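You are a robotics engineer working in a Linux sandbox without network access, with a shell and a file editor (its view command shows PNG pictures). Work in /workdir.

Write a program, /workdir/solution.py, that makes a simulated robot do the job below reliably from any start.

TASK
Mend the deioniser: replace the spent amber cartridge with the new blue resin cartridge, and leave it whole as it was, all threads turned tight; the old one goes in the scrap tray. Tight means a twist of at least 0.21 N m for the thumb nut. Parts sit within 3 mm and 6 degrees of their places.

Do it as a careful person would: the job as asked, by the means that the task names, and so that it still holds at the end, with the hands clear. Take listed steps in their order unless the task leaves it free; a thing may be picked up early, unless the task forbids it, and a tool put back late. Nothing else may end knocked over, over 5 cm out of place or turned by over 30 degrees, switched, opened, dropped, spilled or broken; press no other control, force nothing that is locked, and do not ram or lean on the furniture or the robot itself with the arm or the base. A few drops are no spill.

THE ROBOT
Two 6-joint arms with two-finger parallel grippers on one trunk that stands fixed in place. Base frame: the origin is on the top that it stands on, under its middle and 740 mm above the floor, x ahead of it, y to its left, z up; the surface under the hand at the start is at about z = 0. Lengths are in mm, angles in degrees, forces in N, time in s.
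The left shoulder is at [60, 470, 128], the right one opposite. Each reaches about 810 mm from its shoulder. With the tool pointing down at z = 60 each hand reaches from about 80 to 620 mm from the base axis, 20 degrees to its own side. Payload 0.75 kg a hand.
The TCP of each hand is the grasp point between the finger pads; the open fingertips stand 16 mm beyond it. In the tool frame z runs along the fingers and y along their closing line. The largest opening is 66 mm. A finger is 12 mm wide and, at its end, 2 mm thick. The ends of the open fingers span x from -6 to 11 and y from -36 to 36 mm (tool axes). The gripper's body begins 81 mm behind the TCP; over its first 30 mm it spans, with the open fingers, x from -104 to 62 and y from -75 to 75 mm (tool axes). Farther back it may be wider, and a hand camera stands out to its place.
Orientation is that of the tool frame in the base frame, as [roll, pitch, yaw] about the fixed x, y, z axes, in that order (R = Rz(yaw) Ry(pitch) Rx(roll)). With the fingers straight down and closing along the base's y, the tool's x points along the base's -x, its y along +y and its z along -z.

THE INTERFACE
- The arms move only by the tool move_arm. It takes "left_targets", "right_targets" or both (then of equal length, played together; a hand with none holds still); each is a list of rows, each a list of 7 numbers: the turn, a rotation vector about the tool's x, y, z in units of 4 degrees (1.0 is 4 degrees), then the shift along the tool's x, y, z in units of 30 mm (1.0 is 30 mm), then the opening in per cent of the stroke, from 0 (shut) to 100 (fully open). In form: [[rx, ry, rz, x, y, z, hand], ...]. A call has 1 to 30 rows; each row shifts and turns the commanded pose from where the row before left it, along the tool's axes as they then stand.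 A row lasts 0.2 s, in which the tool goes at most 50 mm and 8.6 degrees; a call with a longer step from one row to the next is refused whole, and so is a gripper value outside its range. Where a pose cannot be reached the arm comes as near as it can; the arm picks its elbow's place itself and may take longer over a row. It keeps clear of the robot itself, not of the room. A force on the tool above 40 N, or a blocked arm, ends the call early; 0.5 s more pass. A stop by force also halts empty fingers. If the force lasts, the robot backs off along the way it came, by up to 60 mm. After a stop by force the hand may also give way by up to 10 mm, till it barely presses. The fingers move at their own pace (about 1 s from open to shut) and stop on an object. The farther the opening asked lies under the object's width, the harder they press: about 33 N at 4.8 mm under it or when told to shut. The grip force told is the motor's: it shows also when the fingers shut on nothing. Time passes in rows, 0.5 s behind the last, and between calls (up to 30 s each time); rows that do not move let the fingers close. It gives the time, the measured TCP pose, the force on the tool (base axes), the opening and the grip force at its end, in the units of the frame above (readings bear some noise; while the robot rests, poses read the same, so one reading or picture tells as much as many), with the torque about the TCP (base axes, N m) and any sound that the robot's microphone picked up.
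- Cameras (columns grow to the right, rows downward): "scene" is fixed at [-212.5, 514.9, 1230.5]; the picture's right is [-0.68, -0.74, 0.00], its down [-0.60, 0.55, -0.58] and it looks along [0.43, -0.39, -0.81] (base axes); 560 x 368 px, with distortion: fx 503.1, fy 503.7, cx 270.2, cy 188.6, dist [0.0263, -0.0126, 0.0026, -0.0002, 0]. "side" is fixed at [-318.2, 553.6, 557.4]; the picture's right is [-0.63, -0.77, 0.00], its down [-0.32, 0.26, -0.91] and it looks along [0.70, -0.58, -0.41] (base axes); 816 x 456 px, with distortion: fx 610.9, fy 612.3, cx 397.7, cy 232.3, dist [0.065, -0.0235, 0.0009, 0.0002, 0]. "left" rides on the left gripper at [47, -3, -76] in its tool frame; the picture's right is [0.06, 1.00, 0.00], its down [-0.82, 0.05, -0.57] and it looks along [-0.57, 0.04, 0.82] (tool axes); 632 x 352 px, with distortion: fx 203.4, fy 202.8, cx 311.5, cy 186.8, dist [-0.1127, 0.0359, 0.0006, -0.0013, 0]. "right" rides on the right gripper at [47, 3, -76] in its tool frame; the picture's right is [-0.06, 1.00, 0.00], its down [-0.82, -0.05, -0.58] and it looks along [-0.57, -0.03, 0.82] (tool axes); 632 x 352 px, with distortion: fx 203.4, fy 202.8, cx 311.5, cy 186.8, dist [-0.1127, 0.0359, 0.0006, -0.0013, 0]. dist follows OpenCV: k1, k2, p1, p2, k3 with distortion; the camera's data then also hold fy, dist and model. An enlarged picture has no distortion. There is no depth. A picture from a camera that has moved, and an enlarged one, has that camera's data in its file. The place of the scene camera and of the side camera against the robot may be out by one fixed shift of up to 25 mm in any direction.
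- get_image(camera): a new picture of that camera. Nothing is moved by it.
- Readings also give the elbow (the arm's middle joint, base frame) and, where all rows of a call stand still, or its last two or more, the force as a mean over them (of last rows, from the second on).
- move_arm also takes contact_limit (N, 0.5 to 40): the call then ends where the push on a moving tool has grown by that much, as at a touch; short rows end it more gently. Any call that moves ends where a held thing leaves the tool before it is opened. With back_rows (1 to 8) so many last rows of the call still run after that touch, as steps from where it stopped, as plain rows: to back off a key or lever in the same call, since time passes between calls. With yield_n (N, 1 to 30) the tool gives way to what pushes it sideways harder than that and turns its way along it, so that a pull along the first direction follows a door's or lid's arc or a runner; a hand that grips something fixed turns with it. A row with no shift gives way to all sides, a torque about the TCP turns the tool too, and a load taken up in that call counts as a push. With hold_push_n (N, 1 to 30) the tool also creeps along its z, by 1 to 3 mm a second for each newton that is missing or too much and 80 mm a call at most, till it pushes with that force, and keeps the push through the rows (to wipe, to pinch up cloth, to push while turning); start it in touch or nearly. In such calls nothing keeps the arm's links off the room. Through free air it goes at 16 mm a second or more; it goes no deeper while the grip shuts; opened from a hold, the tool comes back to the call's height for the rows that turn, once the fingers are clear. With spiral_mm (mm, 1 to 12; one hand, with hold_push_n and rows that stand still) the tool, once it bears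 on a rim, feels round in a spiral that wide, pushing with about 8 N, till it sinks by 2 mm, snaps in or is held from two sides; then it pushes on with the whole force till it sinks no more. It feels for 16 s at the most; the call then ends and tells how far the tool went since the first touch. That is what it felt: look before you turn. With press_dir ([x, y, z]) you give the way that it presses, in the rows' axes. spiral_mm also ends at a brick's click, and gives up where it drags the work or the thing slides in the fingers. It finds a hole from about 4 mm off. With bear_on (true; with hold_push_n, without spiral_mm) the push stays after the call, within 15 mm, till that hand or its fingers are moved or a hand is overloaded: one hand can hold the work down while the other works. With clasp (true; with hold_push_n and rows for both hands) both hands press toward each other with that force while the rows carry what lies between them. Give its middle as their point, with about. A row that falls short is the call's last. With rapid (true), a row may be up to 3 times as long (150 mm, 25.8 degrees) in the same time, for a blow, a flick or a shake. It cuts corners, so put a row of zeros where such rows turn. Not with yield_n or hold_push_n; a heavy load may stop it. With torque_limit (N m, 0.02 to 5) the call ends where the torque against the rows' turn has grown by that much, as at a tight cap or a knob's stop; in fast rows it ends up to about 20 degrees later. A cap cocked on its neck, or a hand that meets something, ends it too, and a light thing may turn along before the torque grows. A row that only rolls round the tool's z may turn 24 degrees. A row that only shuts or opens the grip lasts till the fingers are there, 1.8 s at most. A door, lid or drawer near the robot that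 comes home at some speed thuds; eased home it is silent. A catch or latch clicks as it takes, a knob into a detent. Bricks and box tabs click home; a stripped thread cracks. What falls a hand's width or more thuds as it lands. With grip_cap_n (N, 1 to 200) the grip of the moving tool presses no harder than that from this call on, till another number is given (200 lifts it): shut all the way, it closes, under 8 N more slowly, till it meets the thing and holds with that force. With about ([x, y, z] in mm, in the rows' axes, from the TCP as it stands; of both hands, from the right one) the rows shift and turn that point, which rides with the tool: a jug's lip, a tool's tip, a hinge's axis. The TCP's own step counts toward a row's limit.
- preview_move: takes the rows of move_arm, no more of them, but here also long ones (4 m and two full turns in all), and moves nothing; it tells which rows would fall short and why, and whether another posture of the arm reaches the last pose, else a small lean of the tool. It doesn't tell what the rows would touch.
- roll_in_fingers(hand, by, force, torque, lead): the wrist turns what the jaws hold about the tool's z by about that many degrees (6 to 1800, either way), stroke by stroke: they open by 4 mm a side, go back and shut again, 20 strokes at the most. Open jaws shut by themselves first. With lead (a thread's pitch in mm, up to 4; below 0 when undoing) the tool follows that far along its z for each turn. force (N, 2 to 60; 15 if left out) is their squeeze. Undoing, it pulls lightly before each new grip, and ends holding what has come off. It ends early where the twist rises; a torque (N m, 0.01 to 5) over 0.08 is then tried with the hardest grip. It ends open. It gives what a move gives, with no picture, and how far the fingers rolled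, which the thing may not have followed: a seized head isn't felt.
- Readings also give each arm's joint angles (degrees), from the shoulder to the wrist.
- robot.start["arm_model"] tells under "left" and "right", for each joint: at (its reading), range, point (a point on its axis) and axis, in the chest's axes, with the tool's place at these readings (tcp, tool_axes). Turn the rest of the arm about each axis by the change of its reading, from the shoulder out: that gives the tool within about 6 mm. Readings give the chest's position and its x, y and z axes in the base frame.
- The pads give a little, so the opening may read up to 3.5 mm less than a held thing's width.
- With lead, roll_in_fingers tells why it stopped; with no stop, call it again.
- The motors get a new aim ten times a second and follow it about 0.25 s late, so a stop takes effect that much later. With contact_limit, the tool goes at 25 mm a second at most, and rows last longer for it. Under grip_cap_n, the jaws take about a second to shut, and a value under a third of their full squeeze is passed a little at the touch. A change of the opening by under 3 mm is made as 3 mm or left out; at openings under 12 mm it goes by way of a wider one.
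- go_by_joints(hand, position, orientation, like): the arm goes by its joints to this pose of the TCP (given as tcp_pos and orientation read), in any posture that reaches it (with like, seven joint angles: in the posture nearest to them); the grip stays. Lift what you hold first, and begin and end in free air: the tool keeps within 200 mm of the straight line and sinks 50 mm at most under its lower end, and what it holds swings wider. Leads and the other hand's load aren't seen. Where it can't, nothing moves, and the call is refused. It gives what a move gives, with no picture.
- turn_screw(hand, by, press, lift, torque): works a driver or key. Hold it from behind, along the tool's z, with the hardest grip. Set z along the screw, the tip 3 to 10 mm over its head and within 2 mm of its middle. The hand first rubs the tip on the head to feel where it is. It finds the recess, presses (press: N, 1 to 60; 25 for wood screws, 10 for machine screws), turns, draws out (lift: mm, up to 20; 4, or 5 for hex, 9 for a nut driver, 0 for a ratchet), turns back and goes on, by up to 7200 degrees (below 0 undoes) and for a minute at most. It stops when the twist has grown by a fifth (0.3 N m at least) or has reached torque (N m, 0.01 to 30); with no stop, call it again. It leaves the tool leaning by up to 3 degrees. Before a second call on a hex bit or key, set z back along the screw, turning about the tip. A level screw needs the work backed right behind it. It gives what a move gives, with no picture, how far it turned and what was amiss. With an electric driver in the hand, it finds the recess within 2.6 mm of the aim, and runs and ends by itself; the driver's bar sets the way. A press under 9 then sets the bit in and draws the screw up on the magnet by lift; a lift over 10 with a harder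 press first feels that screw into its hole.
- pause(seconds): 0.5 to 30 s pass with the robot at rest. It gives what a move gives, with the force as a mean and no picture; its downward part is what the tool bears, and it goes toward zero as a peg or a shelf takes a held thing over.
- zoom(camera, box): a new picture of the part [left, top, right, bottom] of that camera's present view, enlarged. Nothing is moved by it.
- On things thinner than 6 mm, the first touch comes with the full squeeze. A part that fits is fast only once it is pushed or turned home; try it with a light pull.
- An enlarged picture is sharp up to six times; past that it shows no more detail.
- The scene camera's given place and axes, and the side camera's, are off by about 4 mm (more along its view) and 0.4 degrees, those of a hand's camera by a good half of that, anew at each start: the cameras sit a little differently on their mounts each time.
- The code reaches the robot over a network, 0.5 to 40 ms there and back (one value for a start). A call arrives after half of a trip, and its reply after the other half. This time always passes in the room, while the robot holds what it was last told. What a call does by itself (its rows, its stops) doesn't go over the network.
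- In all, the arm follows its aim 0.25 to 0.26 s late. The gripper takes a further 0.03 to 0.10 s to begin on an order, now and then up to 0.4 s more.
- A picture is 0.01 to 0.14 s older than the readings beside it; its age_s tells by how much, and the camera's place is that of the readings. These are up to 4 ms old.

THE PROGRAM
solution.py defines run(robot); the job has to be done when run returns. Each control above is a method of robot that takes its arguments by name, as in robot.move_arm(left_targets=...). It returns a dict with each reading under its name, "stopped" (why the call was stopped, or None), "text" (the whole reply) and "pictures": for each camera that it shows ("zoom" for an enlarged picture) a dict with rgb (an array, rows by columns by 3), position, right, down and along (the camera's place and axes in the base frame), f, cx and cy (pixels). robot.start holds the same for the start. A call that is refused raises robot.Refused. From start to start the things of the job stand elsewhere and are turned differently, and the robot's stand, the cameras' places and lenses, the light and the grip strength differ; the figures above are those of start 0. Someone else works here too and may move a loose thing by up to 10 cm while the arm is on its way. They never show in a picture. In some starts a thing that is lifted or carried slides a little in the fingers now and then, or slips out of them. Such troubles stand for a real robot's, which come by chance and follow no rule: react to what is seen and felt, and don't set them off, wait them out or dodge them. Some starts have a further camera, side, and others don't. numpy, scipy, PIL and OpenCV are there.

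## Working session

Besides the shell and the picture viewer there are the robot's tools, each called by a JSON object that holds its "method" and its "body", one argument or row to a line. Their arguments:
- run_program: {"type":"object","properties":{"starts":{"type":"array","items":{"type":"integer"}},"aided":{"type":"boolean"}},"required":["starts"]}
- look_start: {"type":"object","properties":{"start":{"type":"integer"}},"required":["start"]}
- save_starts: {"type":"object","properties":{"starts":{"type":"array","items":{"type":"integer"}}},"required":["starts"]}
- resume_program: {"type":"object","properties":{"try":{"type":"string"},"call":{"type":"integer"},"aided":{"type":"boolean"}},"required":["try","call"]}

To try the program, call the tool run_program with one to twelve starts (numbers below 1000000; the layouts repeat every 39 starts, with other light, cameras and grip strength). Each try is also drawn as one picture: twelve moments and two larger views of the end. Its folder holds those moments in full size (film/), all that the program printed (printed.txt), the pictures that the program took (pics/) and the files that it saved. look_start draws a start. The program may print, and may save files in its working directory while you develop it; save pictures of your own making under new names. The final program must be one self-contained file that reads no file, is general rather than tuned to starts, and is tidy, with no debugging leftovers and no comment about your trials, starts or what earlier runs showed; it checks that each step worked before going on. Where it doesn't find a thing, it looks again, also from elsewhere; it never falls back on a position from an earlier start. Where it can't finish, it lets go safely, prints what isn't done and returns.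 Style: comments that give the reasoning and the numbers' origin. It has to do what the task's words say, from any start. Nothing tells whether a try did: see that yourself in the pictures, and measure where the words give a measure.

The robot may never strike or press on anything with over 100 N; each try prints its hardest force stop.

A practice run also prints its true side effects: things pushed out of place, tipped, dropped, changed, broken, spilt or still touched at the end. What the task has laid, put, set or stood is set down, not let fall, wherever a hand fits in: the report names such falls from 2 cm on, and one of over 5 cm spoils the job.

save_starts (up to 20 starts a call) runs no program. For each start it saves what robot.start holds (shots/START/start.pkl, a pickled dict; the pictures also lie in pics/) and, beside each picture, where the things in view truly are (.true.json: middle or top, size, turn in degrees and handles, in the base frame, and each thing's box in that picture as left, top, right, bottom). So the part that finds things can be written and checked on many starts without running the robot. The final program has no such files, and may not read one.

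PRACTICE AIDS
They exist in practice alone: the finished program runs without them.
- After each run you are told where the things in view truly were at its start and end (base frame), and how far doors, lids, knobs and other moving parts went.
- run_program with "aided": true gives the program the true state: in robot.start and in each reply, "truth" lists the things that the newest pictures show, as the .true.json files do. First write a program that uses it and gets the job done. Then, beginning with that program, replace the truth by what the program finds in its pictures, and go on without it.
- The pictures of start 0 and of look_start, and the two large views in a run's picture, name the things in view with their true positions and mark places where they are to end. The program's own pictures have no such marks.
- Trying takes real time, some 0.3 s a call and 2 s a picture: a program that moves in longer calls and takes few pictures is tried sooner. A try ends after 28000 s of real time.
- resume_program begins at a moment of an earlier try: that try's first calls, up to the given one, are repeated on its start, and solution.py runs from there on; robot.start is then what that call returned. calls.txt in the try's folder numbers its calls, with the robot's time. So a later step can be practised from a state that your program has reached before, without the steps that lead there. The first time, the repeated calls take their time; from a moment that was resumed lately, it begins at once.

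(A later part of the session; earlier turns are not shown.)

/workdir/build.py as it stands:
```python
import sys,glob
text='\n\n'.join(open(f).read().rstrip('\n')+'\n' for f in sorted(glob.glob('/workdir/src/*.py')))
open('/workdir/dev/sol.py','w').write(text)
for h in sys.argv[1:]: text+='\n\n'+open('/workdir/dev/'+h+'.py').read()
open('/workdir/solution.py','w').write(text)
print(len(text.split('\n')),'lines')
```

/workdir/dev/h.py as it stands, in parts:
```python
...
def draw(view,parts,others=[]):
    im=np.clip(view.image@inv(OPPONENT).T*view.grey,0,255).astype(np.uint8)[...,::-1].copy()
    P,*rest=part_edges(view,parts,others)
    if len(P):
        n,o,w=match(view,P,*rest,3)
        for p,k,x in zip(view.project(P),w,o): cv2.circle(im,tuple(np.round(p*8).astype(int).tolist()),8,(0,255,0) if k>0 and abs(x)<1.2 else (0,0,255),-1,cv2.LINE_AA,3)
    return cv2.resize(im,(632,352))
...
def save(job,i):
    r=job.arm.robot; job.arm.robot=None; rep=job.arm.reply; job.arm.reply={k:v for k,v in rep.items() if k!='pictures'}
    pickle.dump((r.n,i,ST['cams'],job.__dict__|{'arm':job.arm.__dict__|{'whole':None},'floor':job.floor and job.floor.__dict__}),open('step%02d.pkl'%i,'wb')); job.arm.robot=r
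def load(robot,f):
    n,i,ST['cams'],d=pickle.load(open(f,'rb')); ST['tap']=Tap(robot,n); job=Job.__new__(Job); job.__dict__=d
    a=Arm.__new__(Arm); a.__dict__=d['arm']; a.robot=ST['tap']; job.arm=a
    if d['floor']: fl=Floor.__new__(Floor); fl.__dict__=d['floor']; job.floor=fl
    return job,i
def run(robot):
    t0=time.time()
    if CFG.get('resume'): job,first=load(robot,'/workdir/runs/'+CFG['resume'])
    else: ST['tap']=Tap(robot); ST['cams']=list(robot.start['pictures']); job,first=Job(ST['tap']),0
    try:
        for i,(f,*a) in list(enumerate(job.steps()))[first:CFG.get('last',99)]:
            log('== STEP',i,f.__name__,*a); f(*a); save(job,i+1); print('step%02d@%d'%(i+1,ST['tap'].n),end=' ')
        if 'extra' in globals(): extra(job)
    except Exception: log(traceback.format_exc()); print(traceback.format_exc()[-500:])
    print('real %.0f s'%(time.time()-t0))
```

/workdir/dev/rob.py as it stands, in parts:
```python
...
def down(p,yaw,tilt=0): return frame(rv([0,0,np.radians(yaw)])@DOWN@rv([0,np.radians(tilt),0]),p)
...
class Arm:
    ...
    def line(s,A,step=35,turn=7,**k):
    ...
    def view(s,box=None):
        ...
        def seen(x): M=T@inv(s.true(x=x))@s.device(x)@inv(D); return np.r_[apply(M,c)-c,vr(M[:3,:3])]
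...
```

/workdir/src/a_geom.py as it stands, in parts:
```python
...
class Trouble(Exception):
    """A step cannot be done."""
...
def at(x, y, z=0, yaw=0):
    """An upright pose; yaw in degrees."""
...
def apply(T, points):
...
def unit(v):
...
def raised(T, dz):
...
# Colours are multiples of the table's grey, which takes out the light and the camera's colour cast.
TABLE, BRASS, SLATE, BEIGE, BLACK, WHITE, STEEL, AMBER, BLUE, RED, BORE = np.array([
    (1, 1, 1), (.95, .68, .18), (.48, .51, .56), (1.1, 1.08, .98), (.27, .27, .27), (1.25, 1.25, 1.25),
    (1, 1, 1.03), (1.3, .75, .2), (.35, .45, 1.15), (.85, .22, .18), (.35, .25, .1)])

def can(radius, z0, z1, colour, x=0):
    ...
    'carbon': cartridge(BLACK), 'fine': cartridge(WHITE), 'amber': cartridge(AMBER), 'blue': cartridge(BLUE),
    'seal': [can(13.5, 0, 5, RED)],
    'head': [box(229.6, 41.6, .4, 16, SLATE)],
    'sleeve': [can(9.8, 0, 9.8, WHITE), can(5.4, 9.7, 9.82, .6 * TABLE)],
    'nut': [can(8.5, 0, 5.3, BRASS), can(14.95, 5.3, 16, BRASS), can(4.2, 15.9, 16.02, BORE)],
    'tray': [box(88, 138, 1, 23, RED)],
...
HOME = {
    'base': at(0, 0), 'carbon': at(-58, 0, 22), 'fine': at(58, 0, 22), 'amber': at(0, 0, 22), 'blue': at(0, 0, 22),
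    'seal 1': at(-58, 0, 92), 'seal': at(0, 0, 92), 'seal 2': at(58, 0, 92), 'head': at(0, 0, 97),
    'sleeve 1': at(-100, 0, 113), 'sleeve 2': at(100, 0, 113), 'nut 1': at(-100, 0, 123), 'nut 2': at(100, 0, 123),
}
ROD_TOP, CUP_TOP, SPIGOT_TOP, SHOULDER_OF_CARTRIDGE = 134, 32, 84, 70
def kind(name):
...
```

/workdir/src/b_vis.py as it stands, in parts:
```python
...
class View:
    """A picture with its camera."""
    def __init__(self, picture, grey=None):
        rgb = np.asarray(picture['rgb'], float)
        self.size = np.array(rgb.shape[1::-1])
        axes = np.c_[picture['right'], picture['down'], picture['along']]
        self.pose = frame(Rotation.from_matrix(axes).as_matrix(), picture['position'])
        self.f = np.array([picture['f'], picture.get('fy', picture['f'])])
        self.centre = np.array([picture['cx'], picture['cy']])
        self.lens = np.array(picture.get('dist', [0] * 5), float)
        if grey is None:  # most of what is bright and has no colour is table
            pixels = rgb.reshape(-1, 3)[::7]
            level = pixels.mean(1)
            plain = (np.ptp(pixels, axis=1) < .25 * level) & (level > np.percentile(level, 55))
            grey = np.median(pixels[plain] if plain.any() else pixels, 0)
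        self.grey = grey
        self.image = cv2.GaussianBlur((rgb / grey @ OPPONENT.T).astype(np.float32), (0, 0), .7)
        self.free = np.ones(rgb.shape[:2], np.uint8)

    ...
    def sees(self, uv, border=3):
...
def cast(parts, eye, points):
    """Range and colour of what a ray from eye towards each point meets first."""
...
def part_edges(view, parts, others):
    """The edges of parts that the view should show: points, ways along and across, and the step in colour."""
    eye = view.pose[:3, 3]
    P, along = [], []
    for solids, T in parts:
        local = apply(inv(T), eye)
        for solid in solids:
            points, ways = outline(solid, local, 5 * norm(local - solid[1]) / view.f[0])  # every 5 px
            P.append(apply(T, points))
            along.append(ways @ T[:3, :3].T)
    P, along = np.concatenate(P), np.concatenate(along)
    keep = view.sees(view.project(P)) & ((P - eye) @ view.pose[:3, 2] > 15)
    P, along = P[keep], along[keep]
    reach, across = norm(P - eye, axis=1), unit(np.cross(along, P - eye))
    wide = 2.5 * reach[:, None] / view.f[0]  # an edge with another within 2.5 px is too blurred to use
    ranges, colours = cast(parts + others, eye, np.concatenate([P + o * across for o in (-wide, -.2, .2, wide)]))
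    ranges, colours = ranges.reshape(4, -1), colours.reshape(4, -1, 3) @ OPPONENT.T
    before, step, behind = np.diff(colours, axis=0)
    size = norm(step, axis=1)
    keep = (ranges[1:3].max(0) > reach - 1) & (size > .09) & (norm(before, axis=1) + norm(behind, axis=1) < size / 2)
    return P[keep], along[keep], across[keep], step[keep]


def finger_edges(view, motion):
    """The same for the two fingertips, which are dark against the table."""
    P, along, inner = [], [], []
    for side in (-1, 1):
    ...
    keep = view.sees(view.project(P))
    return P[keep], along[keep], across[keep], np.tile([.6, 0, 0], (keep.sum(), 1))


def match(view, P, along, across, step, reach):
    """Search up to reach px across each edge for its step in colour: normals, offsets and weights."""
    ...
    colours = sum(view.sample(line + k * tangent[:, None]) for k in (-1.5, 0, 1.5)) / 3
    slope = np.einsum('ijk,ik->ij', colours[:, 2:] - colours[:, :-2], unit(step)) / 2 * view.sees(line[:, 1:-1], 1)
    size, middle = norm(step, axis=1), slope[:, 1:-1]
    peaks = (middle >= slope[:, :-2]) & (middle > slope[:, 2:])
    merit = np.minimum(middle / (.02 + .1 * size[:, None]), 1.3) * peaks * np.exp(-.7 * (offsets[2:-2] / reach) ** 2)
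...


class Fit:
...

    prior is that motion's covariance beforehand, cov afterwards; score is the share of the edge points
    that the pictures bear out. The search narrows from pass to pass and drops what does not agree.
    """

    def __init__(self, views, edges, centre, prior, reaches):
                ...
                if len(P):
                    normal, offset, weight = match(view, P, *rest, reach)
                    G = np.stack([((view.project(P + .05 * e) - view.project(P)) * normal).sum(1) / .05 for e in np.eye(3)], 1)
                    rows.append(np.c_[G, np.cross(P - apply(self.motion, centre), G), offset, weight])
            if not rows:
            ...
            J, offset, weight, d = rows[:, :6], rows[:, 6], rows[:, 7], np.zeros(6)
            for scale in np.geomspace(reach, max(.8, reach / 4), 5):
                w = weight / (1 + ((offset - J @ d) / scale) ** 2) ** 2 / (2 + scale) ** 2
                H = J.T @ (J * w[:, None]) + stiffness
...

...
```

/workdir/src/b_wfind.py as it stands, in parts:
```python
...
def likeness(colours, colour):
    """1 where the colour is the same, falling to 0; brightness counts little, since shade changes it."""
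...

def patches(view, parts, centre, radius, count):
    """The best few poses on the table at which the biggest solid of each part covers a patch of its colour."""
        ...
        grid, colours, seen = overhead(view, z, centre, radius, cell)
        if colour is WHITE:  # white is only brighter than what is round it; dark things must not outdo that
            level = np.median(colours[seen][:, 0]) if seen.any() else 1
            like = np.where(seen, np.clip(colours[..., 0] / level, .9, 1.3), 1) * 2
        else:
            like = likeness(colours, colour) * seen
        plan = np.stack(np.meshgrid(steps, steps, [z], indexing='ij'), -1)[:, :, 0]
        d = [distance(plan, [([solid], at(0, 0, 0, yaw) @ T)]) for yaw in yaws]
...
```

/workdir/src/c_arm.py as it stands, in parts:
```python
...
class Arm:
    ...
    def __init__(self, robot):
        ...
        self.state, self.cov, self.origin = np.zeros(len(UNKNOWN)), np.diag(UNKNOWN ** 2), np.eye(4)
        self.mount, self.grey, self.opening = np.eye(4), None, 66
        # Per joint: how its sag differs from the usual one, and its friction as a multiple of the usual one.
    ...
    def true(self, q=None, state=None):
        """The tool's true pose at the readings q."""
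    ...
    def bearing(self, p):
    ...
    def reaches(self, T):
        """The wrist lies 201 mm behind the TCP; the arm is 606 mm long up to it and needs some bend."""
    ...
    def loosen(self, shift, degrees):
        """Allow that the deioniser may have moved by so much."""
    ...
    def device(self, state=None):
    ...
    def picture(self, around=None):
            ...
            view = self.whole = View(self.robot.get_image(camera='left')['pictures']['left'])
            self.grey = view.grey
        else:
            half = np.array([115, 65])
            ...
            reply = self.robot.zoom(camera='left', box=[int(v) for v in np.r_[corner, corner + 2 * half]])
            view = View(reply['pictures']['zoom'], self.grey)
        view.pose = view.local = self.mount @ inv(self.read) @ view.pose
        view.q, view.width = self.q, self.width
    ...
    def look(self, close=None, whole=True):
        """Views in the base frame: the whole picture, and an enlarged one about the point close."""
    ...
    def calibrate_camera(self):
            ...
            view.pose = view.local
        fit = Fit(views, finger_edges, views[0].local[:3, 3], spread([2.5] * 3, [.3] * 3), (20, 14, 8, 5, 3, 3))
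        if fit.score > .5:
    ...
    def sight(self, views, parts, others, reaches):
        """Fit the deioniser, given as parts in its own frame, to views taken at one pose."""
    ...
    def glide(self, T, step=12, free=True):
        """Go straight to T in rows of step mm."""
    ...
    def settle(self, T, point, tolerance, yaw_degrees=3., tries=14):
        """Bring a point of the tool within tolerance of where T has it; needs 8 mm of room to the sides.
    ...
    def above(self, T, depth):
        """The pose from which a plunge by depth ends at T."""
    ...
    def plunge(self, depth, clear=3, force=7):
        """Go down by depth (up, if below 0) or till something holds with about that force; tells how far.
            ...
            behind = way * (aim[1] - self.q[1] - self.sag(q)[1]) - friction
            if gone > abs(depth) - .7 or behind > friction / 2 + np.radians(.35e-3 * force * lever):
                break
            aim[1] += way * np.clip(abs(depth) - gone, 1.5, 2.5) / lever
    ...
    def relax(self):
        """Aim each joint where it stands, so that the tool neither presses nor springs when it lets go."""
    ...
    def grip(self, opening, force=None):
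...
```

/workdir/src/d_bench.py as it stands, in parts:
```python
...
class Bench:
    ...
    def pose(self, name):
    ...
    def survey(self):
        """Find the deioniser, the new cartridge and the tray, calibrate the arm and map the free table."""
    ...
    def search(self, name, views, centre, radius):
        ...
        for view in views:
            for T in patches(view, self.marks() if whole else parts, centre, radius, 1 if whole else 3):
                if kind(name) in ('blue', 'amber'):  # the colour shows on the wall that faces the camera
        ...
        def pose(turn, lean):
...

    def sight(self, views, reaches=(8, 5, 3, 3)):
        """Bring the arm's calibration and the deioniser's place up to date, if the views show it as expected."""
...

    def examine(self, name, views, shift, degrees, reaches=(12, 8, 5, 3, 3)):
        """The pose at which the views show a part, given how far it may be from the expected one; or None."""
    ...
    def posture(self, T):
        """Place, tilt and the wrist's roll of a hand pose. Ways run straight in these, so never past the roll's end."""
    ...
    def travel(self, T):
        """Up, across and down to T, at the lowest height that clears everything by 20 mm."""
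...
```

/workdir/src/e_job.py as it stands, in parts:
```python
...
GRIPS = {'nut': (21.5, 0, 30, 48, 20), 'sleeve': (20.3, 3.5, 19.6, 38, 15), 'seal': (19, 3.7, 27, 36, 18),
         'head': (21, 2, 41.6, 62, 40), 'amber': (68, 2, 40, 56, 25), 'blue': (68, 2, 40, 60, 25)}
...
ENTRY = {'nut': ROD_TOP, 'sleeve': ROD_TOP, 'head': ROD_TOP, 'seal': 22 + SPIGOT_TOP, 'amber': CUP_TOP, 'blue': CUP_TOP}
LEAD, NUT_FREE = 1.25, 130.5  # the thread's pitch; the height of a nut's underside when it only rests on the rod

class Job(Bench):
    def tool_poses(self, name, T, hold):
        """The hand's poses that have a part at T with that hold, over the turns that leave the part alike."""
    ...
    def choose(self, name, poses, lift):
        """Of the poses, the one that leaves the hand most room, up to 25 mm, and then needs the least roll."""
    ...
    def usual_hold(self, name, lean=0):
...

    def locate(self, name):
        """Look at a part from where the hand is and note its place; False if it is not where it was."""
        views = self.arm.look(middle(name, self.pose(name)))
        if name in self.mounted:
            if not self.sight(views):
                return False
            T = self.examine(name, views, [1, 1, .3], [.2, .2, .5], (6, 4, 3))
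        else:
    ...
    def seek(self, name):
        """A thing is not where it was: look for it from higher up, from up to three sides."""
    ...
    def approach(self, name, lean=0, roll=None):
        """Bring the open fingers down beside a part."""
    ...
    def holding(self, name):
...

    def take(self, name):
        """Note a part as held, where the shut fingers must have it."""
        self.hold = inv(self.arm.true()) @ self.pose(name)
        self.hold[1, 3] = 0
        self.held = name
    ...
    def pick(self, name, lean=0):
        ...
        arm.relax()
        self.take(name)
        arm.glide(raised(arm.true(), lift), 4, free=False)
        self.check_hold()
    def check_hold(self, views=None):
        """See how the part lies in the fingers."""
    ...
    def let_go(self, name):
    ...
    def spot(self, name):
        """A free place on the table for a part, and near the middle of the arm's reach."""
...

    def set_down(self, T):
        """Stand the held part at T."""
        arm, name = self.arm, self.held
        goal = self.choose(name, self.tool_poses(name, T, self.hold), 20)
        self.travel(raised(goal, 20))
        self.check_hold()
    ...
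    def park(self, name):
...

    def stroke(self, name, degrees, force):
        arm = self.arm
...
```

```bash
cd /workdir/runs/023_start0; cut -c1-150 log.txt
```

```text
[0] == STEP 0 prepare
[7]  travel [230. 340. 300.] roll 22 r 213 err [-1.4  0.1  0.8 -0.1 -0.3  0. ]
[9]  travel [230. 340. 300.] roll 22 r 213 err [ 1.8  0.6  1.9  0.  -0.2  0. ]
[11]  travel [250. 120. 300.] roll 71 r 398 err [-0.3 -2.4 -1.3 -0.1  0.2  0.4]
[13]  travel [250. 120. 300.] roll 71 r 398 err [-0.8 -1.1 -3.2 -0.   0.8 -0.3]
[16]   search base [(array([291.7, 221.5]), -105), (array([291.4, 221.7]), 75)]
[17]  travel [259.3 230.1 256.5] roll 35 r 311 err [-0.1 -1.4 -3.6  0.2  0.6  0.2]
[18]   search base [(array([272.2, 207.5]), -106), (array([272.3, 207.5]), 74)]
[18]    sight [ 1.   3.5 -4.4 -0.7  0.3  0.1] sc 0.79/224
[19]  travel [305.1 205.  256.5] roll -149 r 360 err [-0.2  1.5 -1.   0.3  0.   0.3]
[20]    sight [ 2.   3.   0.1 -0.9 -0.2 -0.2] sc 0.91/279
[20]   search blue [(array([443.8,  99.1]), 0), (array([443.1, 102.4]), 0)]
[20]   search tray [(array([333.2, -61.3]), 78)]
[20] == STEP 1 take_off nut 1
[21]  travel [301.1 315.  186.4] roll -147 r 286 err [-0.7  2.9 -0.   0.3 -0.1  0.2]
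[24]    sight [-0.9  0.5  1.4 -0.1 -0.2  0.1] sc 0.78/514
[24]    ex nut 1 [-0.  -0.   0.1 -0.   0.   0. ] sc 0.92/202
[25]    settle True 0 [ 0.7 -0.1  0.7] [-0.3 -0.6 -0.3]
[27]    plunge 16.6 of 16.0 n2 Fz 0.8 z 144.0
[29]    grip 0 20 w 29.2 18.4 dev [-98.6  -1.3 144. ]
[31]    roll -158 q7 8.6 M -0.13 F [ 1.5 -0.6  2.9] dev [-99.2   0.6 144.6] 
[33]    roll -158 q7 166.1 M -0.09 F [-1.6  0.6  3.7] dev [-99.3  -1.1 145.1] 
[37]    grip 0 20 w 29.2 19.2 dev [-98.9  -0.7 145.1]
[39]    roll -167 q7 -1.1 M -0.09 F [ 2.5 -1.6  2.5] dev [-99.2  -0.2 145.2] 
[41]    roll -167 q7 165.6 M -0.12 F [ 0.2 -0.4  2.8] dev [-99.2  -0.9 145.5] 
[45]    grip 0 20 w 28.8 17.6 dev [-98.9  -0.5 145.5]
[47]    roll -167 q7 -1.0 M -0.06 F [ 1.3 -0.4  2.1] dev [-99.4  -0.5 145.6] 
[49]    roll -167 q7 166.5 M -0.04 F [ 0.8 -0.7  1.2] dev [-98.9  -0.6 146.1] 
[53]    grip 0 20 w 28.4 19.4 dev [-99.   -0.3 145.9]
[55]    roll -167 q7 -0.7 M -0.08 F [-0.9  0.4  1.5] dev [-99.5  -0.7 146.1] 
[57]    roll -167 q7 165.7 M -0.08 F [ 3.3 -3.   2. ] dev [-99.   -0.4 146.3] 
[61]    grip 0 20 w 28.4 19.4 dev [-99.    0.2 146.1]
[63]    roll -167 q7 -1.5 M -0.10 F [-0.9  1.   2.6] dev [-99.8  -1.5 146.3] 
[65]    roll -167 q7 165.5 M -0.09 F [ 3.5 -2.6  0.5] dev [-98.7  -0.  146.7] 
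[69]    grip 0 20 w 28.6 19.2 dev [-99.    0.1 146.6]
[71]    roll -167 q7 -0.9 M -0.09 F [-1.3  0.3  1.4] dev [-99.6  -1.3 146.5] 
[73]    roll -167 q7 166.3 M -0.08 F [ 4.1 -2.7  0. ] dev [-98.8  -0.  146.7] 
[77]    grip 0 20 w 28.4 18.1 dev [-99.2   0.3 146.7]
[79]    roll -167 q7 -1.3 M -0.10 F [-1.3  1.   1.5] dev [-99.7  -2.2 146.4] 
[81]    roll -167 q7 165.7 M -0.04 F [ 2.8 -1.5  1. ] dev [-98.6   0.2 147. ] 
[84]    plunge 6.7 of -6.0 n2 Fz 0.7 z 153.7
[86]    ex nut 1 [-0.5  0.3  0.6  0.1  0.1 -0. ] sc 0.49/61
[86]   hold nut 1 [-1.5 -1.5 16.4] [2.  1.4]
[87]  travel [ 66.6 149.7  36.5] roll 149 r 320 err [-3.4 -0.5 -0.9 -0.3  0.6 -0. ]
[88]    ex nut 1 [ 0.   0.9  0.5  0.1 -0.2 -0. ] sc 0.35/44
[88]   hold nut 1 [-1.5 -1.5 16.4] [2.  1.4]
[91]    plunge 3.3 of 12.5 n2 Fz 18.3 z 19.7
[94] == STEP 2 take_off nut 2
[96]  travel [248.9 123.1 186.4] roll -148 r 394 err [ 1.9  0.9 -0.5  0.3 -0.5  0.1]
[99]    sight [ 1.6 -0.5  1.5 -0.1 -0.1  0.1] sc 0.74/461
[99]    ex nut 2 [0.  0.  0.1 0.  0.  0. ] sc 0.88/195
[103]    settle True 3 [0.2 0.7 0.5] [0.1 0.2 0.2]
[105]    plunge 16.5 of 16.3 n2 Fz 0.3 z 144.3
[107]    grip 0 20 w 29.2 18.7 dev [100.4  -1.1 144.9]
[109]    roll -158 q7 8.2 M -0.06 F [ 0.8 -1.   0.5] dev [100.7   0.6 145.3] 
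[111]    roll -158 q7 166.5 M -0.09 F [-0.1  0.2  0.8] dev [ 99.7  -0.9 145.7] 
[115]    grip 0 20 w 29.2 19.5 dev [100.3  -0.8 145.8]
[117]    roll -167 q7 -1.0 M -0.09 F [-1.1  1.8 -3. ] dev [100.3  -0.  146.1] 
[119]    roll -167 q7 165.6 M -0.09 F [-0.8 -0.9  2.9] dev [ 99.9  -0.9 146.5] 
[123]    grip 0 20 w 29.0 18.6 dev [100.6  -0.3 146.7]
[125]    roll -167 q7 -1.3 M -0.07 F [-1.3  2.1  0. ] dev [100.4   0.3 147.2] 
[127]    roll -167 q7 165.3 M -0.05 F [ 2.3 -3.3  2.3] dev [100.5  -0.6 147.8] 
[131]    grip 0 20 w 28.4 19.6 dev [100.8  -0.2 148.1]
[133]    roll -167 q7 -1.3 M -0.13 F [-1.7  3.8  0.2] dev [ 99.8  -0.1 148.5] 
[135]    roll -167 q7 165.4 M -0.07 F [ 1.7 -1.8 -1.8] dev [100.6  -0.2 149. ] 
[139]    grip 0 20 w 28.4 19.6 dev [100.7  -0.2 149.2]
[141]    roll -167 q7 -1.4 M -0.12 F [-1.2  2.1  1. ] dev [100.   -0.1 149.9] 
[143]    roll -167 q7 165.1 M -0.12 F [ 0.4 -1.4 -0.6] dev [100.6  -0.2 150. ] 
[147]    grip 0 20 w 28.6 19.3 dev [100.6  -0.  150. ]
[149]    roll -167 q7 -1.6 M -0.11 F [-1.4  2.8  0.5] dev [ 99.7  -0.3 150.8] 
[151]    roll -167 q7 164.9 M -0.05 F [ 0.3 -2.2 -2.2] dev [100.8  -0.  151.1] 
[155]    grip 0 20 w 28.6 19.2 dev [100.7  -0.1 151.1]
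[157]    roll -167 q7 -1.2 M -0.12 F [-1.7  1.6  2.5] dev [ 99.7  -0.6 151.7] 
[159]    roll -167 q7 166.1 M -0.07 F [ 1.9 -3.9 -0.9] dev [100.8  -0.1 152.3] 
[163]    plunge 6.6 of -6.0 n3 Fz -1.9 z 159.0
[165]    ex nut 2 [-0.3  0.1  1.   0.6  0.2 -0. ] sc 0.59/71
[165]   hold nut 2 [-1.  -0.4 20.8] [1.  0.4]
[166]  travel [139.6 197.4  40.8] roll 149 r 283 err [-1.2 -1.9  1.5 -0.2 -0.  -0.1]
[167]    ex nut 2 [ 0.2 -0.1 -0.4  0.  -0.  -0. ] sc 0.47/58
[167]   hold nut 2 [-1.  -0.4 20.8] [1.  0.4]
[173]    plunge 9.7 of 13.8 n5 Fz 21.7 z 19.0
[176] == STEP 3 take_off sleeve 1
[177]  travel [299.  318.8 170.2] roll 137 r 282 err [-0.3  1.5  1.3  0.5 -0.1  0.4]
[180]    sight [-0.1 -0.1  0.4  0.  -0.  -0.1] sc 0.76/289
[180]    ex sleeve 1 [ 0.1 -0.1  0.  -0.  -0.  -0. ] sc 0.76/110
[181]    settle True 0 [-0.1  1.1 -2. ] [ 0.8  0.1 -0.4]
[183]    plunge 13.7 of 13.7 n2 Fz 0.9 z 133.4
[185]    grip 0 15 w 18.8 12.9 dev [-102.3   -1.1  134.2]
[188]    ex sleeve 1 [ 0.2  0.1  0.7 -0.4 -0.1 -0. ] sc 0.30/38
[188]   hold sleeve 1 [ 2.5  0.  21.2] [0.7 0.1]
[190]  travel [140.7  99.4  41.1] roll 3 r 379 err [-2.5 -0.4 -3.4  0.1  0.6 -0.2]
[191]    ex sleeve 1 [-0.   0.5  0.  -0.1  0.  -0. ] sc 0.29/31
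[191]   hold sleeve 1 [ 2.5  0.  21.2] [0.7 0.1]
[196]    plunge 7.5 of 12.8 n4 Fz 14.8 z 20.4
[199] == STEP 4 take_off sleeve 2
[200]  travel [251.3 118.4 170.2] roll -12 r 400 err [-0.9 -0.1 -1.1  0.4 -0.  -0.6]
[203]    sight [ 0.2  0.5  0.2 -0.  -0.  -0. ] sc 0.74/270
[203]    ex sleeve 2 [-0.1  0.1  0.   0.   0.   0. ] sc 0.66/98
[207]    settle True 3 [-0.2 -0.9  0.4] [-0.2  0.3 -0.1]
[209]    plunge 10.9 of 11.5 n2 Fz 1.9 z 133.9
[211]    grip 0 15 w 18.8 16.4 dev [103.    1.7 133.8]
[214]    ex sleeve 2 [ 0.3 -0.5  0.7  0.8  0.2  0. ] sc 0.32/40
[214]   hold sleeve 2 [ 3.7  0.  20.7] [-0.3  0.3]
[215]  travel [416.8 302.5  40.7] roll -49 r 394 err [-0.2  1.6  0.6  0.4  0.  -0.4]
[216]    ex sleeve 2 [ 0.4 -0.9  0.7 -0.   0.  -0. ] sc 0.33/36
[216]   hold sleeve 2 [ 3.7  0.  20.7] [-0.3  0.3]
[222]    plunge 8.9 of 14.4 n5 Fz 11.9 z 20.2
[225] == STEP 5 take_off head
[226]  travel [274.8 216.7 160.4] roll -54 r 332 err [-0.4 -0.3  0.5  0.2 -0.2 -0.2]
[229]    sight [-0.2  0.1  0.1 -0.  -0.1 -0. ] sc 0.92/288
[229]    ex head [-0.1 -0.1  0.1 -0.   0.  -0.1] sc 1.00/154
[233]    settle True 3 [ 0.5  0.8 -0.3] [0.1 0.2 0.1]
[234]    plunge 17.4 of 17.6 n1 Fz 0.4 z 118.2
[236]    grip 0 40 w 41.6 33.5 dev [  2.5  -0.6 118.1]
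[240]    ex head [ 0.   0.1  0.3 -0.  -0.   0.1] sc 1.00/120
[240]   hold head [ 2.1  0.  20.8] [0.2 0.1]
[241]  travel [381.5 460.4  40.7] roll -43 r 321 err [ 1.7  3.   0.6  0.6 -0.5  0.1]
[243]    ex head [ 0.2  0.   0.   0.   0.  -0.1] sc 0.97/115
[243]   hold head [ 2.   0.2 20.7] [0.2 0.1]
[248]    plunge 7.6 of 13.5 n4 Fz 15.2 z 20.6
[251] == STEP 6 take_off seal
[252]  travel [275.3 214.9 144.4] roll -39 r 333 err [-3.4 -2.5 -1.5 -0.5  0.6 -0.1]
[255]    sight [-0.  -0.1  0.4  0.  -0.   0. ] sc 0.79/784
[255]    ex seal [ 0.1  0.1  0.  -0.   0.   0. ] sc 0.53/66
[258]    settle True 2 [-0.3  0.4 -0.3] [-0.1  0.  -0.2]
[259]    plunge 8.6 of 8.7 n1 Fz 0.1 z 111.1
[261]    grip 0 18 w 27.2 15.6 dev [  3.6   1.5 111.2]
[264]    ex seal [ 0.1  0.2  1.8 -0.5 -0.   0. ] sc 0.68/50
[264]   hold seal [ 4.1  0.1 17.4] [ 0.7 -0. ]
[266]  travel [297.2 418.2  37.3] roll 87 r 242 err [-1.3  1.9  0.3  0.6  0.  -0.1]
[267]    ex seal [ 0.7  0.9 -0.   0.2 -0.1  0. ] sc 0.61/45
[267]   hold seal [ 3.  -0.4 17.4] [0.9 0. ]
[271]    plunge 6.5 of 13.5 n3 Fz 20.4 z 18.3
```

View /workdir/runs/023_start0/film.png

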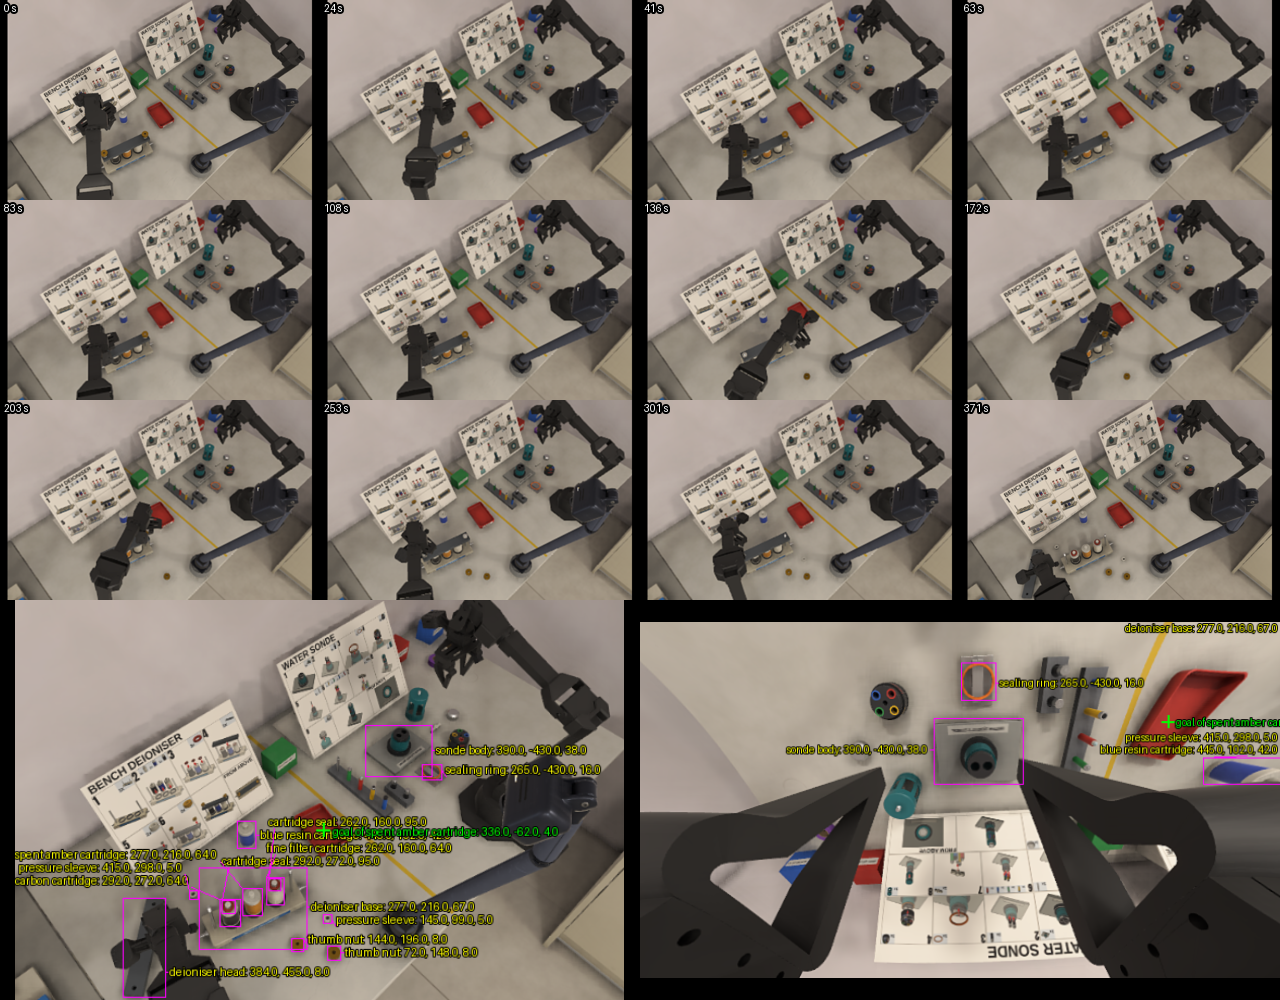

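```bash
cd /workdir/runs/023_start0; python ../../grid.py ../../v/g.png 3 632 f0086* f0167* f0188* f0216* f0264* f0267*; cp ../../v/g.png ../../v/g1.png;  python ../../grid.py ../../v/g.png 1 1264 f0255_exseal* f0180_sight* f0240*
```

```text
(no output)
```

View /workdir/v/g1.png

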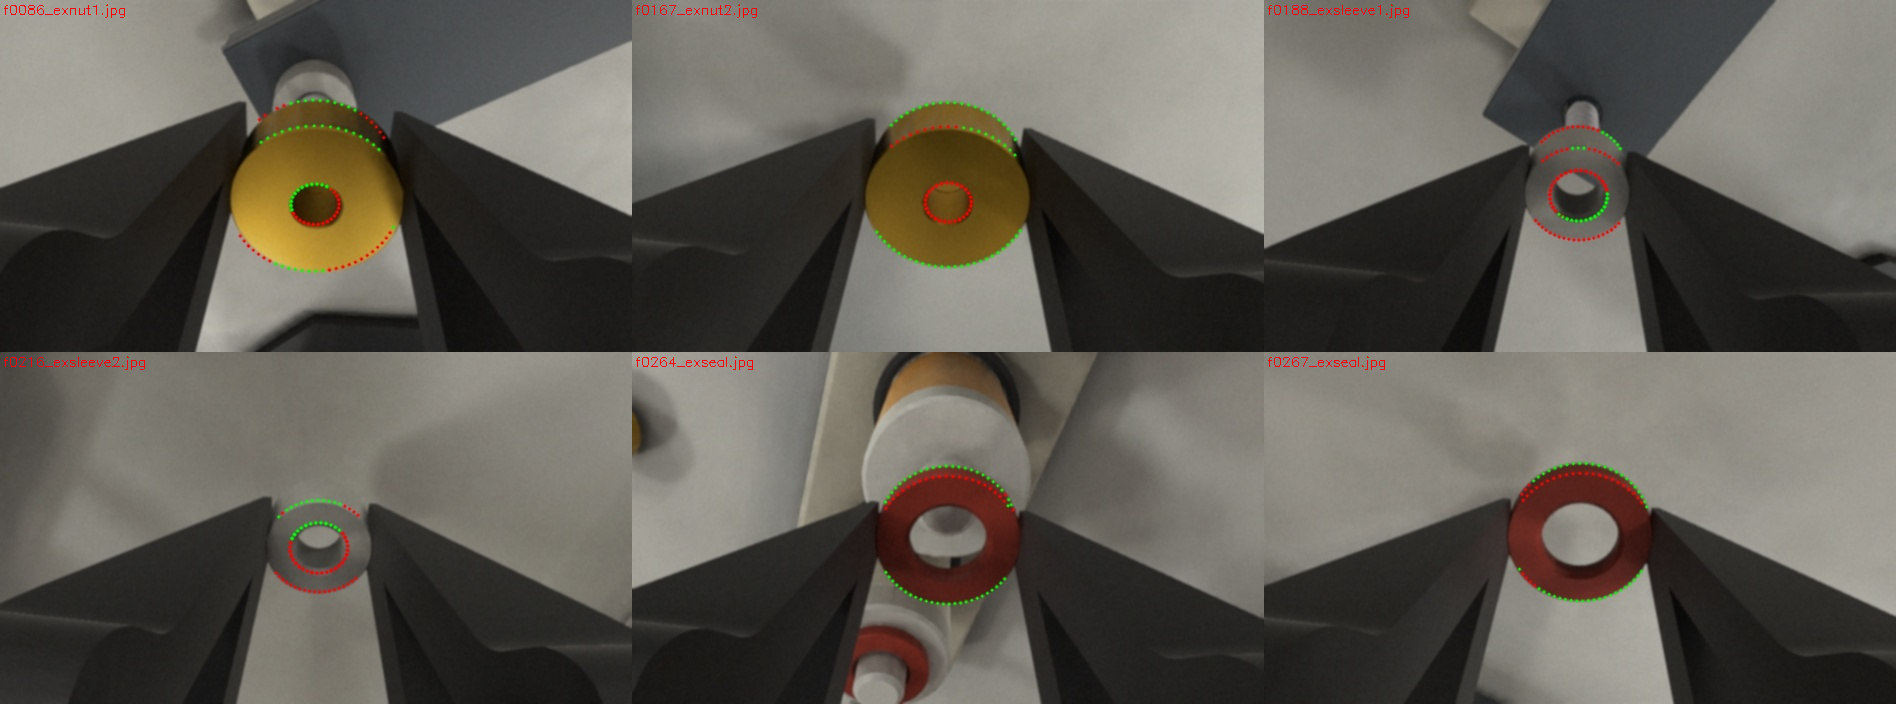

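View /workdir/v/g.png

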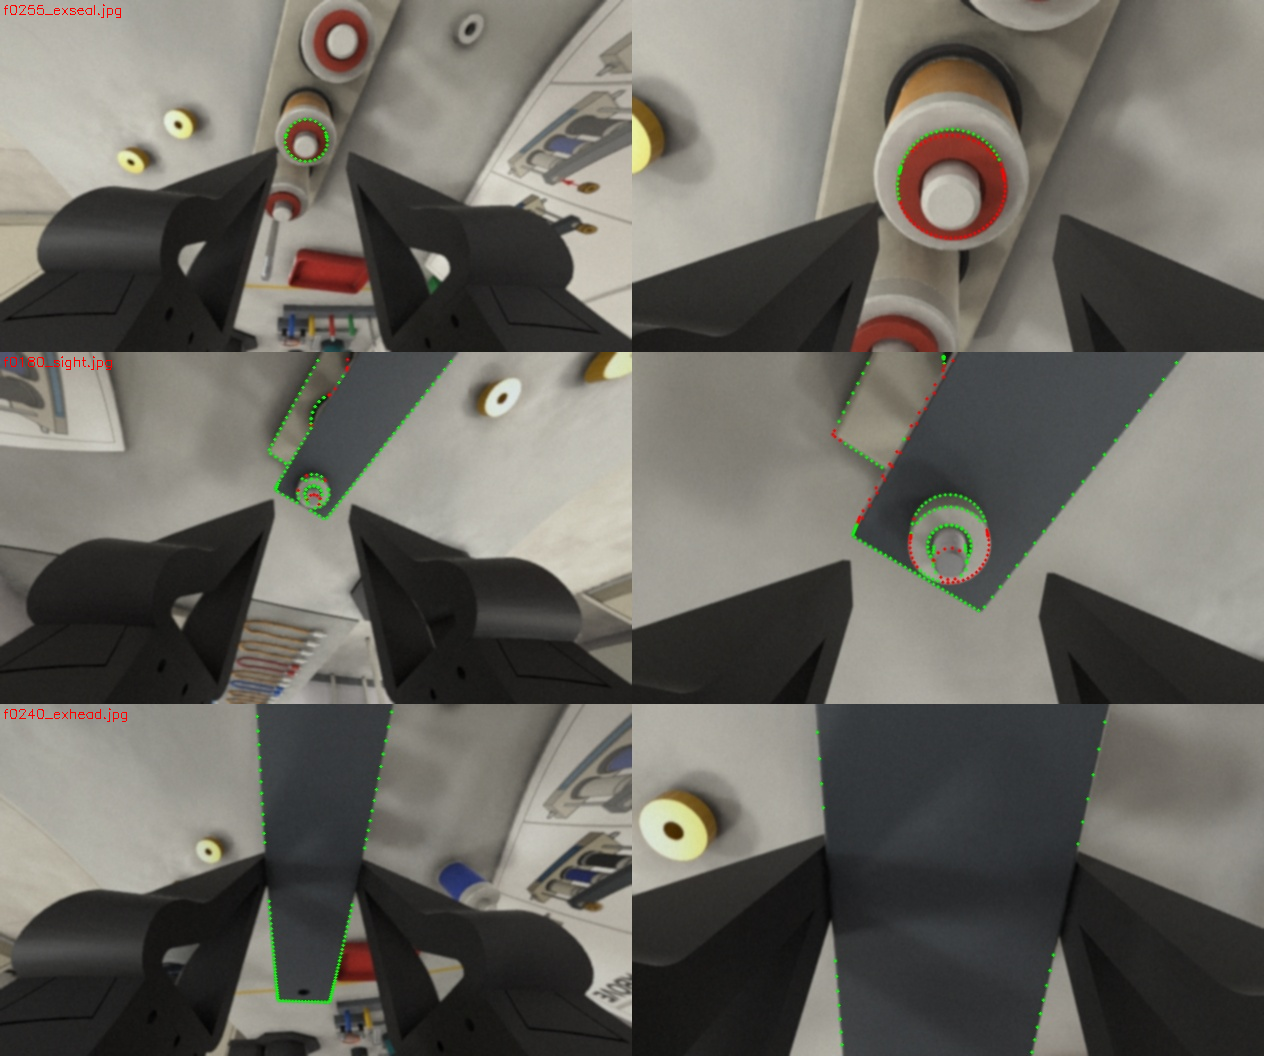

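```bash
cd /workdir; python - <<'EOF'
def sub(f,*pairs):
    s=open(f).read()
    for a,b in pairs:
        assert s.count(a)==1,(f,a,s.count(a))
        s=s.replace(a,b)
    open(f,'w').write(s)
open('dev/ed.py','w').write('''def sub(f,*pairs):
    f='/workdir/src/'+f if '/' not in f else f
    s=open(f).read()
    for a,b in pairs:
        assert s.count(a)==1,(f,a,s.count(a))
        s=s.replace(a,b)
    open(f,'w').write(s)
def between(f,a,b,new):
    f='/workdir/src/'+f if '/' not in f else f
    s=open(f).read(); i=s.index(a); j=s.index(b,i+1) if b else len(s)
    open(f,'w').write(s[:i]+new+s[j:])
''')
import sys; sys.path.insert(0,'dev'); from ed import *
sub('a_geom.py',
("TABLE, BRASS, SLATE, BEIGE, BLACK, WHITE, STEEL, AMBER, BLUE, RED, BORE","TABLE, BRASS, SLATE, BEIGE, BLACK, WHITE, STEEL, AMBER, BLUE, RED, HOLE"),
("(1, 1, 1.03), (1.3, .75, .2), (.35, .45, 1.15), (.85, .22, .18), (.35, .25, .1)])","(.85, .85, .87), (1.3, .75, .2), (.35, .45, 1.15), (.85, .22, .18), (.2, .2, .2)])"),
("'seal': [can(13.5, 0, 5, RED)],","'seal': [can(13.4, 0, 5, RED), can(7.7, 4.9, 5.02, HOLE)],"),
("[can(9.8, 0, 9.8, WHITE), can(5.4, 9.7, 9.82, .6 * TABLE)]","[can(9.8, 0, 9.8, STEEL), can(5.4, 9.7, 9.82, HOLE)]"),
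("16.02, BORE)","16.02, HOLE)"))
sub('b_vis.py',
("        self.grey = grey\n","        self.grey, self.zoom = grey, 1\n"),
('''points, ways along and across, and the step in colour."""
    eye = view.pose[:3, 3]
    P, along = [], []''','''points, ways along and across, and the step in colour.

    The last array marks edges of metal and of holes, which may be lighter or darker than their ground.
    """
    eye = view.pose[:3, 3]
    P, along, either = [], [], []'''),
('''            along.append(ways @ T[:3, :3].T)
    P, along = np.concatenate(P), np.concatenate(along)
''','''            along.append(ways @ T[:3, :3].T)
            either.append([any(solid[3] is colour for colour in (BRASS, STEEL, HOLE))] * len(points))
    P, along, either = map(np.concatenate, (P, along, either))
'''),
("    P, along = P[keep], along[keep]\n","    P, along, either = P[keep], along[keep], either[keep]\n"),
("return P[keep], along[keep], across[keep], step[keep]","return P[keep], along[keep], across[keep], step[keep], either[keep]"),
("np.tile([.6, 0, 0], (keep.sum(), 1))","np.tile([.6, 0, 0], (keep.sum(), 1)), np.zeros(keep.sum(), bool)"),
("def match(view, P, along, across, step, reach):","def match(view, P, along, across, step, either, reach):"),
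("""    slope = np.einsum('ijk,ik->ij', colours[:, 2:] - colours[:, :-2], unit(step)) / 2 * view.sees(line[:, 1:-1], 1)
    size, middle = norm(step, axis=1), slope[:, 1:-1]
""","""    change = (colours[:, 2:] - colours[:, :-2]) / 2 * view.sees(line[:, 1:-1], 1)[..., None]
    slope = np.where(either[:, None], norm(change, axis=2), np.einsum('ijk,ik->ij', change, unit(step)))
    size, middle = np.where(either, .3, norm(step, axis=1)), slope[:, 1:-1]
"""),
("match(view, P, *rest, reach)\n","match(view, P, *rest, round(reach * view.zoom))\n"),
("rows.append(np.c_[G, np.cross(P - apply(self.motion, centre), G), offset, weight])","rows.append(np.c_[np.c_[G, np.cross(P - apply(self.motion, centre), G), offset] / view.zoom, weight])"),
("max(.8, reach / 4)","max(.6, reach / 4)"),
("/ (2 + scale) ** 2","/ (1.4 + scale) ** 2"),
("< 1.2)","< 1.1)"),
("drops what does not agree.\n","drops what does not agree.\n    Reaches and offsets are in pixels of the picture as it is before any enlarging.\n"))
sub('c_arm.py',
("            view = View(reply['pictures']['zoom'], self.grey)\n","            view = View(reply['pictures']['zoom'], self.whole.grey)\n            view.zoom = view.f[0] / self.whole.f[0]\n"),
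("            self.grey = view.grey\n",""),
("self.mount, self.grey, self.opening = np.eye(4), None, 66","self.mount, self.whole, self.opening = np.eye(4), None, 66"),
("(20, 14, 8, 5, 3, 3))","(14, 9, 5, 3, 2, 2))"),
("            if gone > abs(depth) - .7 or behind > friction / 2 + np.radians(.35e-3 * force * lever):\n","""            if (gone > abs(depth) - .7 or way * self.push > force + 3
                    or behind > friction / 2 + np.radians(.35e-3 * force * lever)):
"""))
sub('b_wfind.py',
("def patches(view, parts, centre, radius, count):","def patches(view, parts, others, centre, radius, count):"),
("""        if colour is WHITE:  # white is only brighter than what is round it; dark things must not outdo that
            level = np.median(colours[seen][:, 0]) if seen.any() else 1
            like = np.where(seen, np.clip(colours[..., 0] / level, .9, 1.3), 1) * 2
        else:
            like = likeness(colours, colour) * seen
""","""        if colour is STEEL:  # steel mirrors the table's grey, so only its edges tell
            like = np.minimum(np.hypot(*np.gradient(colours[..., 0])) / .08, 1)
        else:
            like = likeness(colours, colour)
        seen &= like > .1
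        if others:
            seen[seen] = np.isinf(cast(others, view.pose[:3, 3], grid[seen])[0])
        like *= seen
"""))
sub('d_bench.py',("else parts, centre, radius, 1 if whole else 3)","else parts, others, centre, radius, 1 if whole else 4)"),
("reaches=(8, 5, 3, 3)):","reaches=(7, 4, 2, 2)):"),("reaches=(12, 8, 5, 3, 3)):","reaches=(9, 6, 4, 2, 2)):"))
sub('e_job.py',("[.2, .2, .5], (6, 4, 3))","[.2, .2, .5], (4, 2, 2))"))
between('e_job.py',"    def stroke(",None,'''    def fit_over(self, name, roll=None):
        """Bring the held part over its place in the deioniser and a few mm into or onto it."""
        arm, entry = self.arm, ENTRY[kind(name)]
        depth = ROD_TOP - NUT_FREE if kind(name) == 'nut' else 7

        def goals():
            T = self.pose('blue') @ at(0, 0, SHOULDER_OF_CARTRIDGE) if name == 'seal' else arm.device() @ HOME[name]
            return self.tool_poses(name, raised(T, entry - depth - T[2, 3]), self.hold)
        for miss in MISSES:
            if roll is None:
                roll = self.posture(self.choose(name, goals(), depth + 18))[6]

            def goal():
                return min(goals(), key=lambda T: abs(self.posture(T)[6] - roll))
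            # The part hides its own place, so the look is taken from a little to the side.
            aside = [at(0, y, 0) for y in (55, -55)] if name == 'head' else [at(-12 - 14 * (name == 'blue'), 0, 0), at(0, 0, 0)]
            self.travel(next(T for T in [raised(goal(), depth + 16) @ P for P in aside] if arm.reaches(T)))
            views = arm.look(self.pose(name)[:3, 3])
            self.check_hold(views)
            if not self.sight(views):
                self.seek('base')
                continue
            if name == 'seal':
                self.locate('blue', views)
            T = at(*miss) @ goal()
            start = arm.above(T, depth + 5)
            arm.glide(start)
            if not arm.settle(start, self.hold[:3, 3], .5, .3 if name == 'head' else 5):
                arm.settle(start, self.hold[:3, 3], 1, .5 if name == 'head' else 5)
            way = arm.true()[2, 3] - T[2, 3]
            if arm.plunge(way + 2 * (kind(name) == 'nut'), 4, 4) > way - depth / 2:
                return
            arm.glide(raised(arm.true(), 12), 4)
        raise Trouble(f'the {name} does not go onto its place')

    def put_on(self, name):
        arm = self.arm
        self.pick(name)
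        self.fit_over(name)
        rest = self.pose(name)[2, 3] - HOME[name][2, 3]
        if rest > 6:
            arm.glide(raised(arm.true(), 4 - rest), 3, free=False)
        arm.plunge(self.pose(name)[2, 3] - HOME[name][2, 3] + 4, 3, 6)
        self.mounted[name] = HOME[name].copy()
        self.let_go(name)
        self.locate(name)

    def scrap(self):
        arm = self.arm
        for lean in range(0, 40, 5):
            if arm.reaches(raised(self.in_tray() @ at(0, 0, 0, arm.bearing(self.in_tray()[:3, 3])) @ inv(self.usual_hold('amber', lean)), 45)):
                break
        self.pick('amber', lean)
        for _ in range(3):
            T = self.in_tray()
            goal = self.choose('amber', self.tool_poses('amber', T, self.hold), 40)
            self.travel(raised(goal, 40))
            if self.locate('tray'):
                break
            self.seek('tray')
        self.set_down(self.in_tray(), 40)

    def in_tray(self):
        """The place on the tray's floor that is nearest to the shoulder and 10 mm clear of the walls."""
        T = self.pose('tray')
        return T @ at(*np.clip(apply(inv(T), self.arm.shoulder)[:2], [-12, -37], [12, 37]), 4)

    def stroke(self, name, degrees, force):
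        arm = self.arm
        arm.grip(0, force)
        if not self.holding(name):
            raise Trouble(f'the {name} is not between the fingers')
        for _ in range(2):
            arm.relax()
            arm.roll(degrees / 2, LEAD * degrees / 720)
        arm.relax()
        self.mounted[name] = raised(self.mounted[name], -LEAD * degrees / 360)

    def wind_back(self, name, degrees):
        """Open, roll the wrist back to that reading, and follow the nut up or down."""
        arm = self.arm
        arm.grip(GRIPS['nut'][3])
        arm.roll(np.degrees(arm.q[5]) - degrees)
        way = arm.true()[2, 3] - self.pose(name)[2, 3] - GRIPS['nut'][0]
        if abs(way) > 1:
            arm.plunge(way)

    def unscrew(self, name):
        arm = self.arm
        self.approach(name, roll=-135)
        for _ in range(16):
            self.stroke(name, np.degrees(arm.q[5]) - 135, GRIPS['nut'][4])
            if self.mounted[name][2, 3] > NUT_FREE + .5:
                self.mounted[name][2, 3] = NUT_FREE
                hold = inv(arm.true()) @ self.pose(name)
                if arm.plunge(-6, 3, 8) > 4.5:
                    break
                arm.relax()
            self.wind_back(name, -135)
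        else:
            raise Trouble(f'the {name} does not come off')
        self.take(name, hold)
        arm.loosen(.7, .4)
        arm.glide(raised(arm.true(), 12))
        self.check_hold()

    def take_off(self, name):
        if kind(name) == 'nut':
            self.unscrew(name)
        else:
            self.pick(name)
        self.park(name)

    def start_nut(self, name):
        self.pick(name)
        self.fit_over(name, 135)

    def prepare(self):
        self.survey()
        self.head_spot = self.spot('head')

    def steps(self):
        return ([(self.prepare,)] + [(self.take_off, name) for name in ('nut 1', 'nut 2', 'sleeve 1', 'sleeve 2', 'head', 'seal')]
                + [(self.scrap,)] + [(self.put_on, name) for name in ('blue', 'seal', 'head', 'sleeve 1', 'sleeve 2')] + [(self.start_nut, 'nut 1')])
''')
sub('e_job.py',
("LEAD, NUT_FREE","MISSES = [(0, 0), (0, 0), (1.2, 0), (-1.2, 0), (0, 1.2), (0, -1.2)]\nLEAD, NUT_FREE"),
("def locate(self, name):","def locate(self, name, views=None):"),
("""        views = self.arm.look(middle(name, self.pose(name)))
        if name in self.mounted:
            if not self.sight(views):
                return False
""","""        if views is None:
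            views = self.arm.look(middle(name, self.pose(name)))
            if name in self.mounted and not self.sight(views):
                return False
        if name in self.mounted:
"""),
("def take(self, name):","def take(self, name, hold):"),
("        self.hold = inv(self.arm.true()) @ self.pose(name)\n        self.hold[1, 3] = 0","        self.hold = hold\n        self.hold[1, 3] = 0"),
("        self.take(name)\n","        self.take(name, inv(arm.true()) @ self.pose(name))\n"),
("def set_down(self, T):","def set_down(self, T, lift=20):"),
("self.hold), 20)\n        self.travel(raised(goal, 20))","self.hold), lift)\n        self.travel(raised(goal, lift))"))
sub('/workdir/dev/h.py',("n,o,w=match(view,P,*rest,3)","n,o,w=match(view,P,*rest,round(2*view.zoom))"),("abs(x)<1.2","abs(x)<1.1*view.zoom"),
("job.arm.__dict__|{'whole':None}","job.arm.__dict__|{'whole':None,'w':job.arm.whole.__dict__|{'image':None,'free':None}}"),
("a.robot=ST['tap']; job.arm=a","a.robot=ST['tap']; job.arm=a\n    if 'w' in d['arm']: a.whole=View.__new__(View); a.whole.__dict__=a.w"),
("    t0=time.time()\n","    t0=time.time(); c0=time.process_time()\n"),("print('real %.0f s'%(time.time()-t0))","print('real %.0f s cpu %.0f'%(time.time()-t0,time.process_time()-c0))"))
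EOF
echo '{"resume":"023_start0/step07.pkl"}' > dev/cfg.json; python build.py h
```

```text
1341 lines
```

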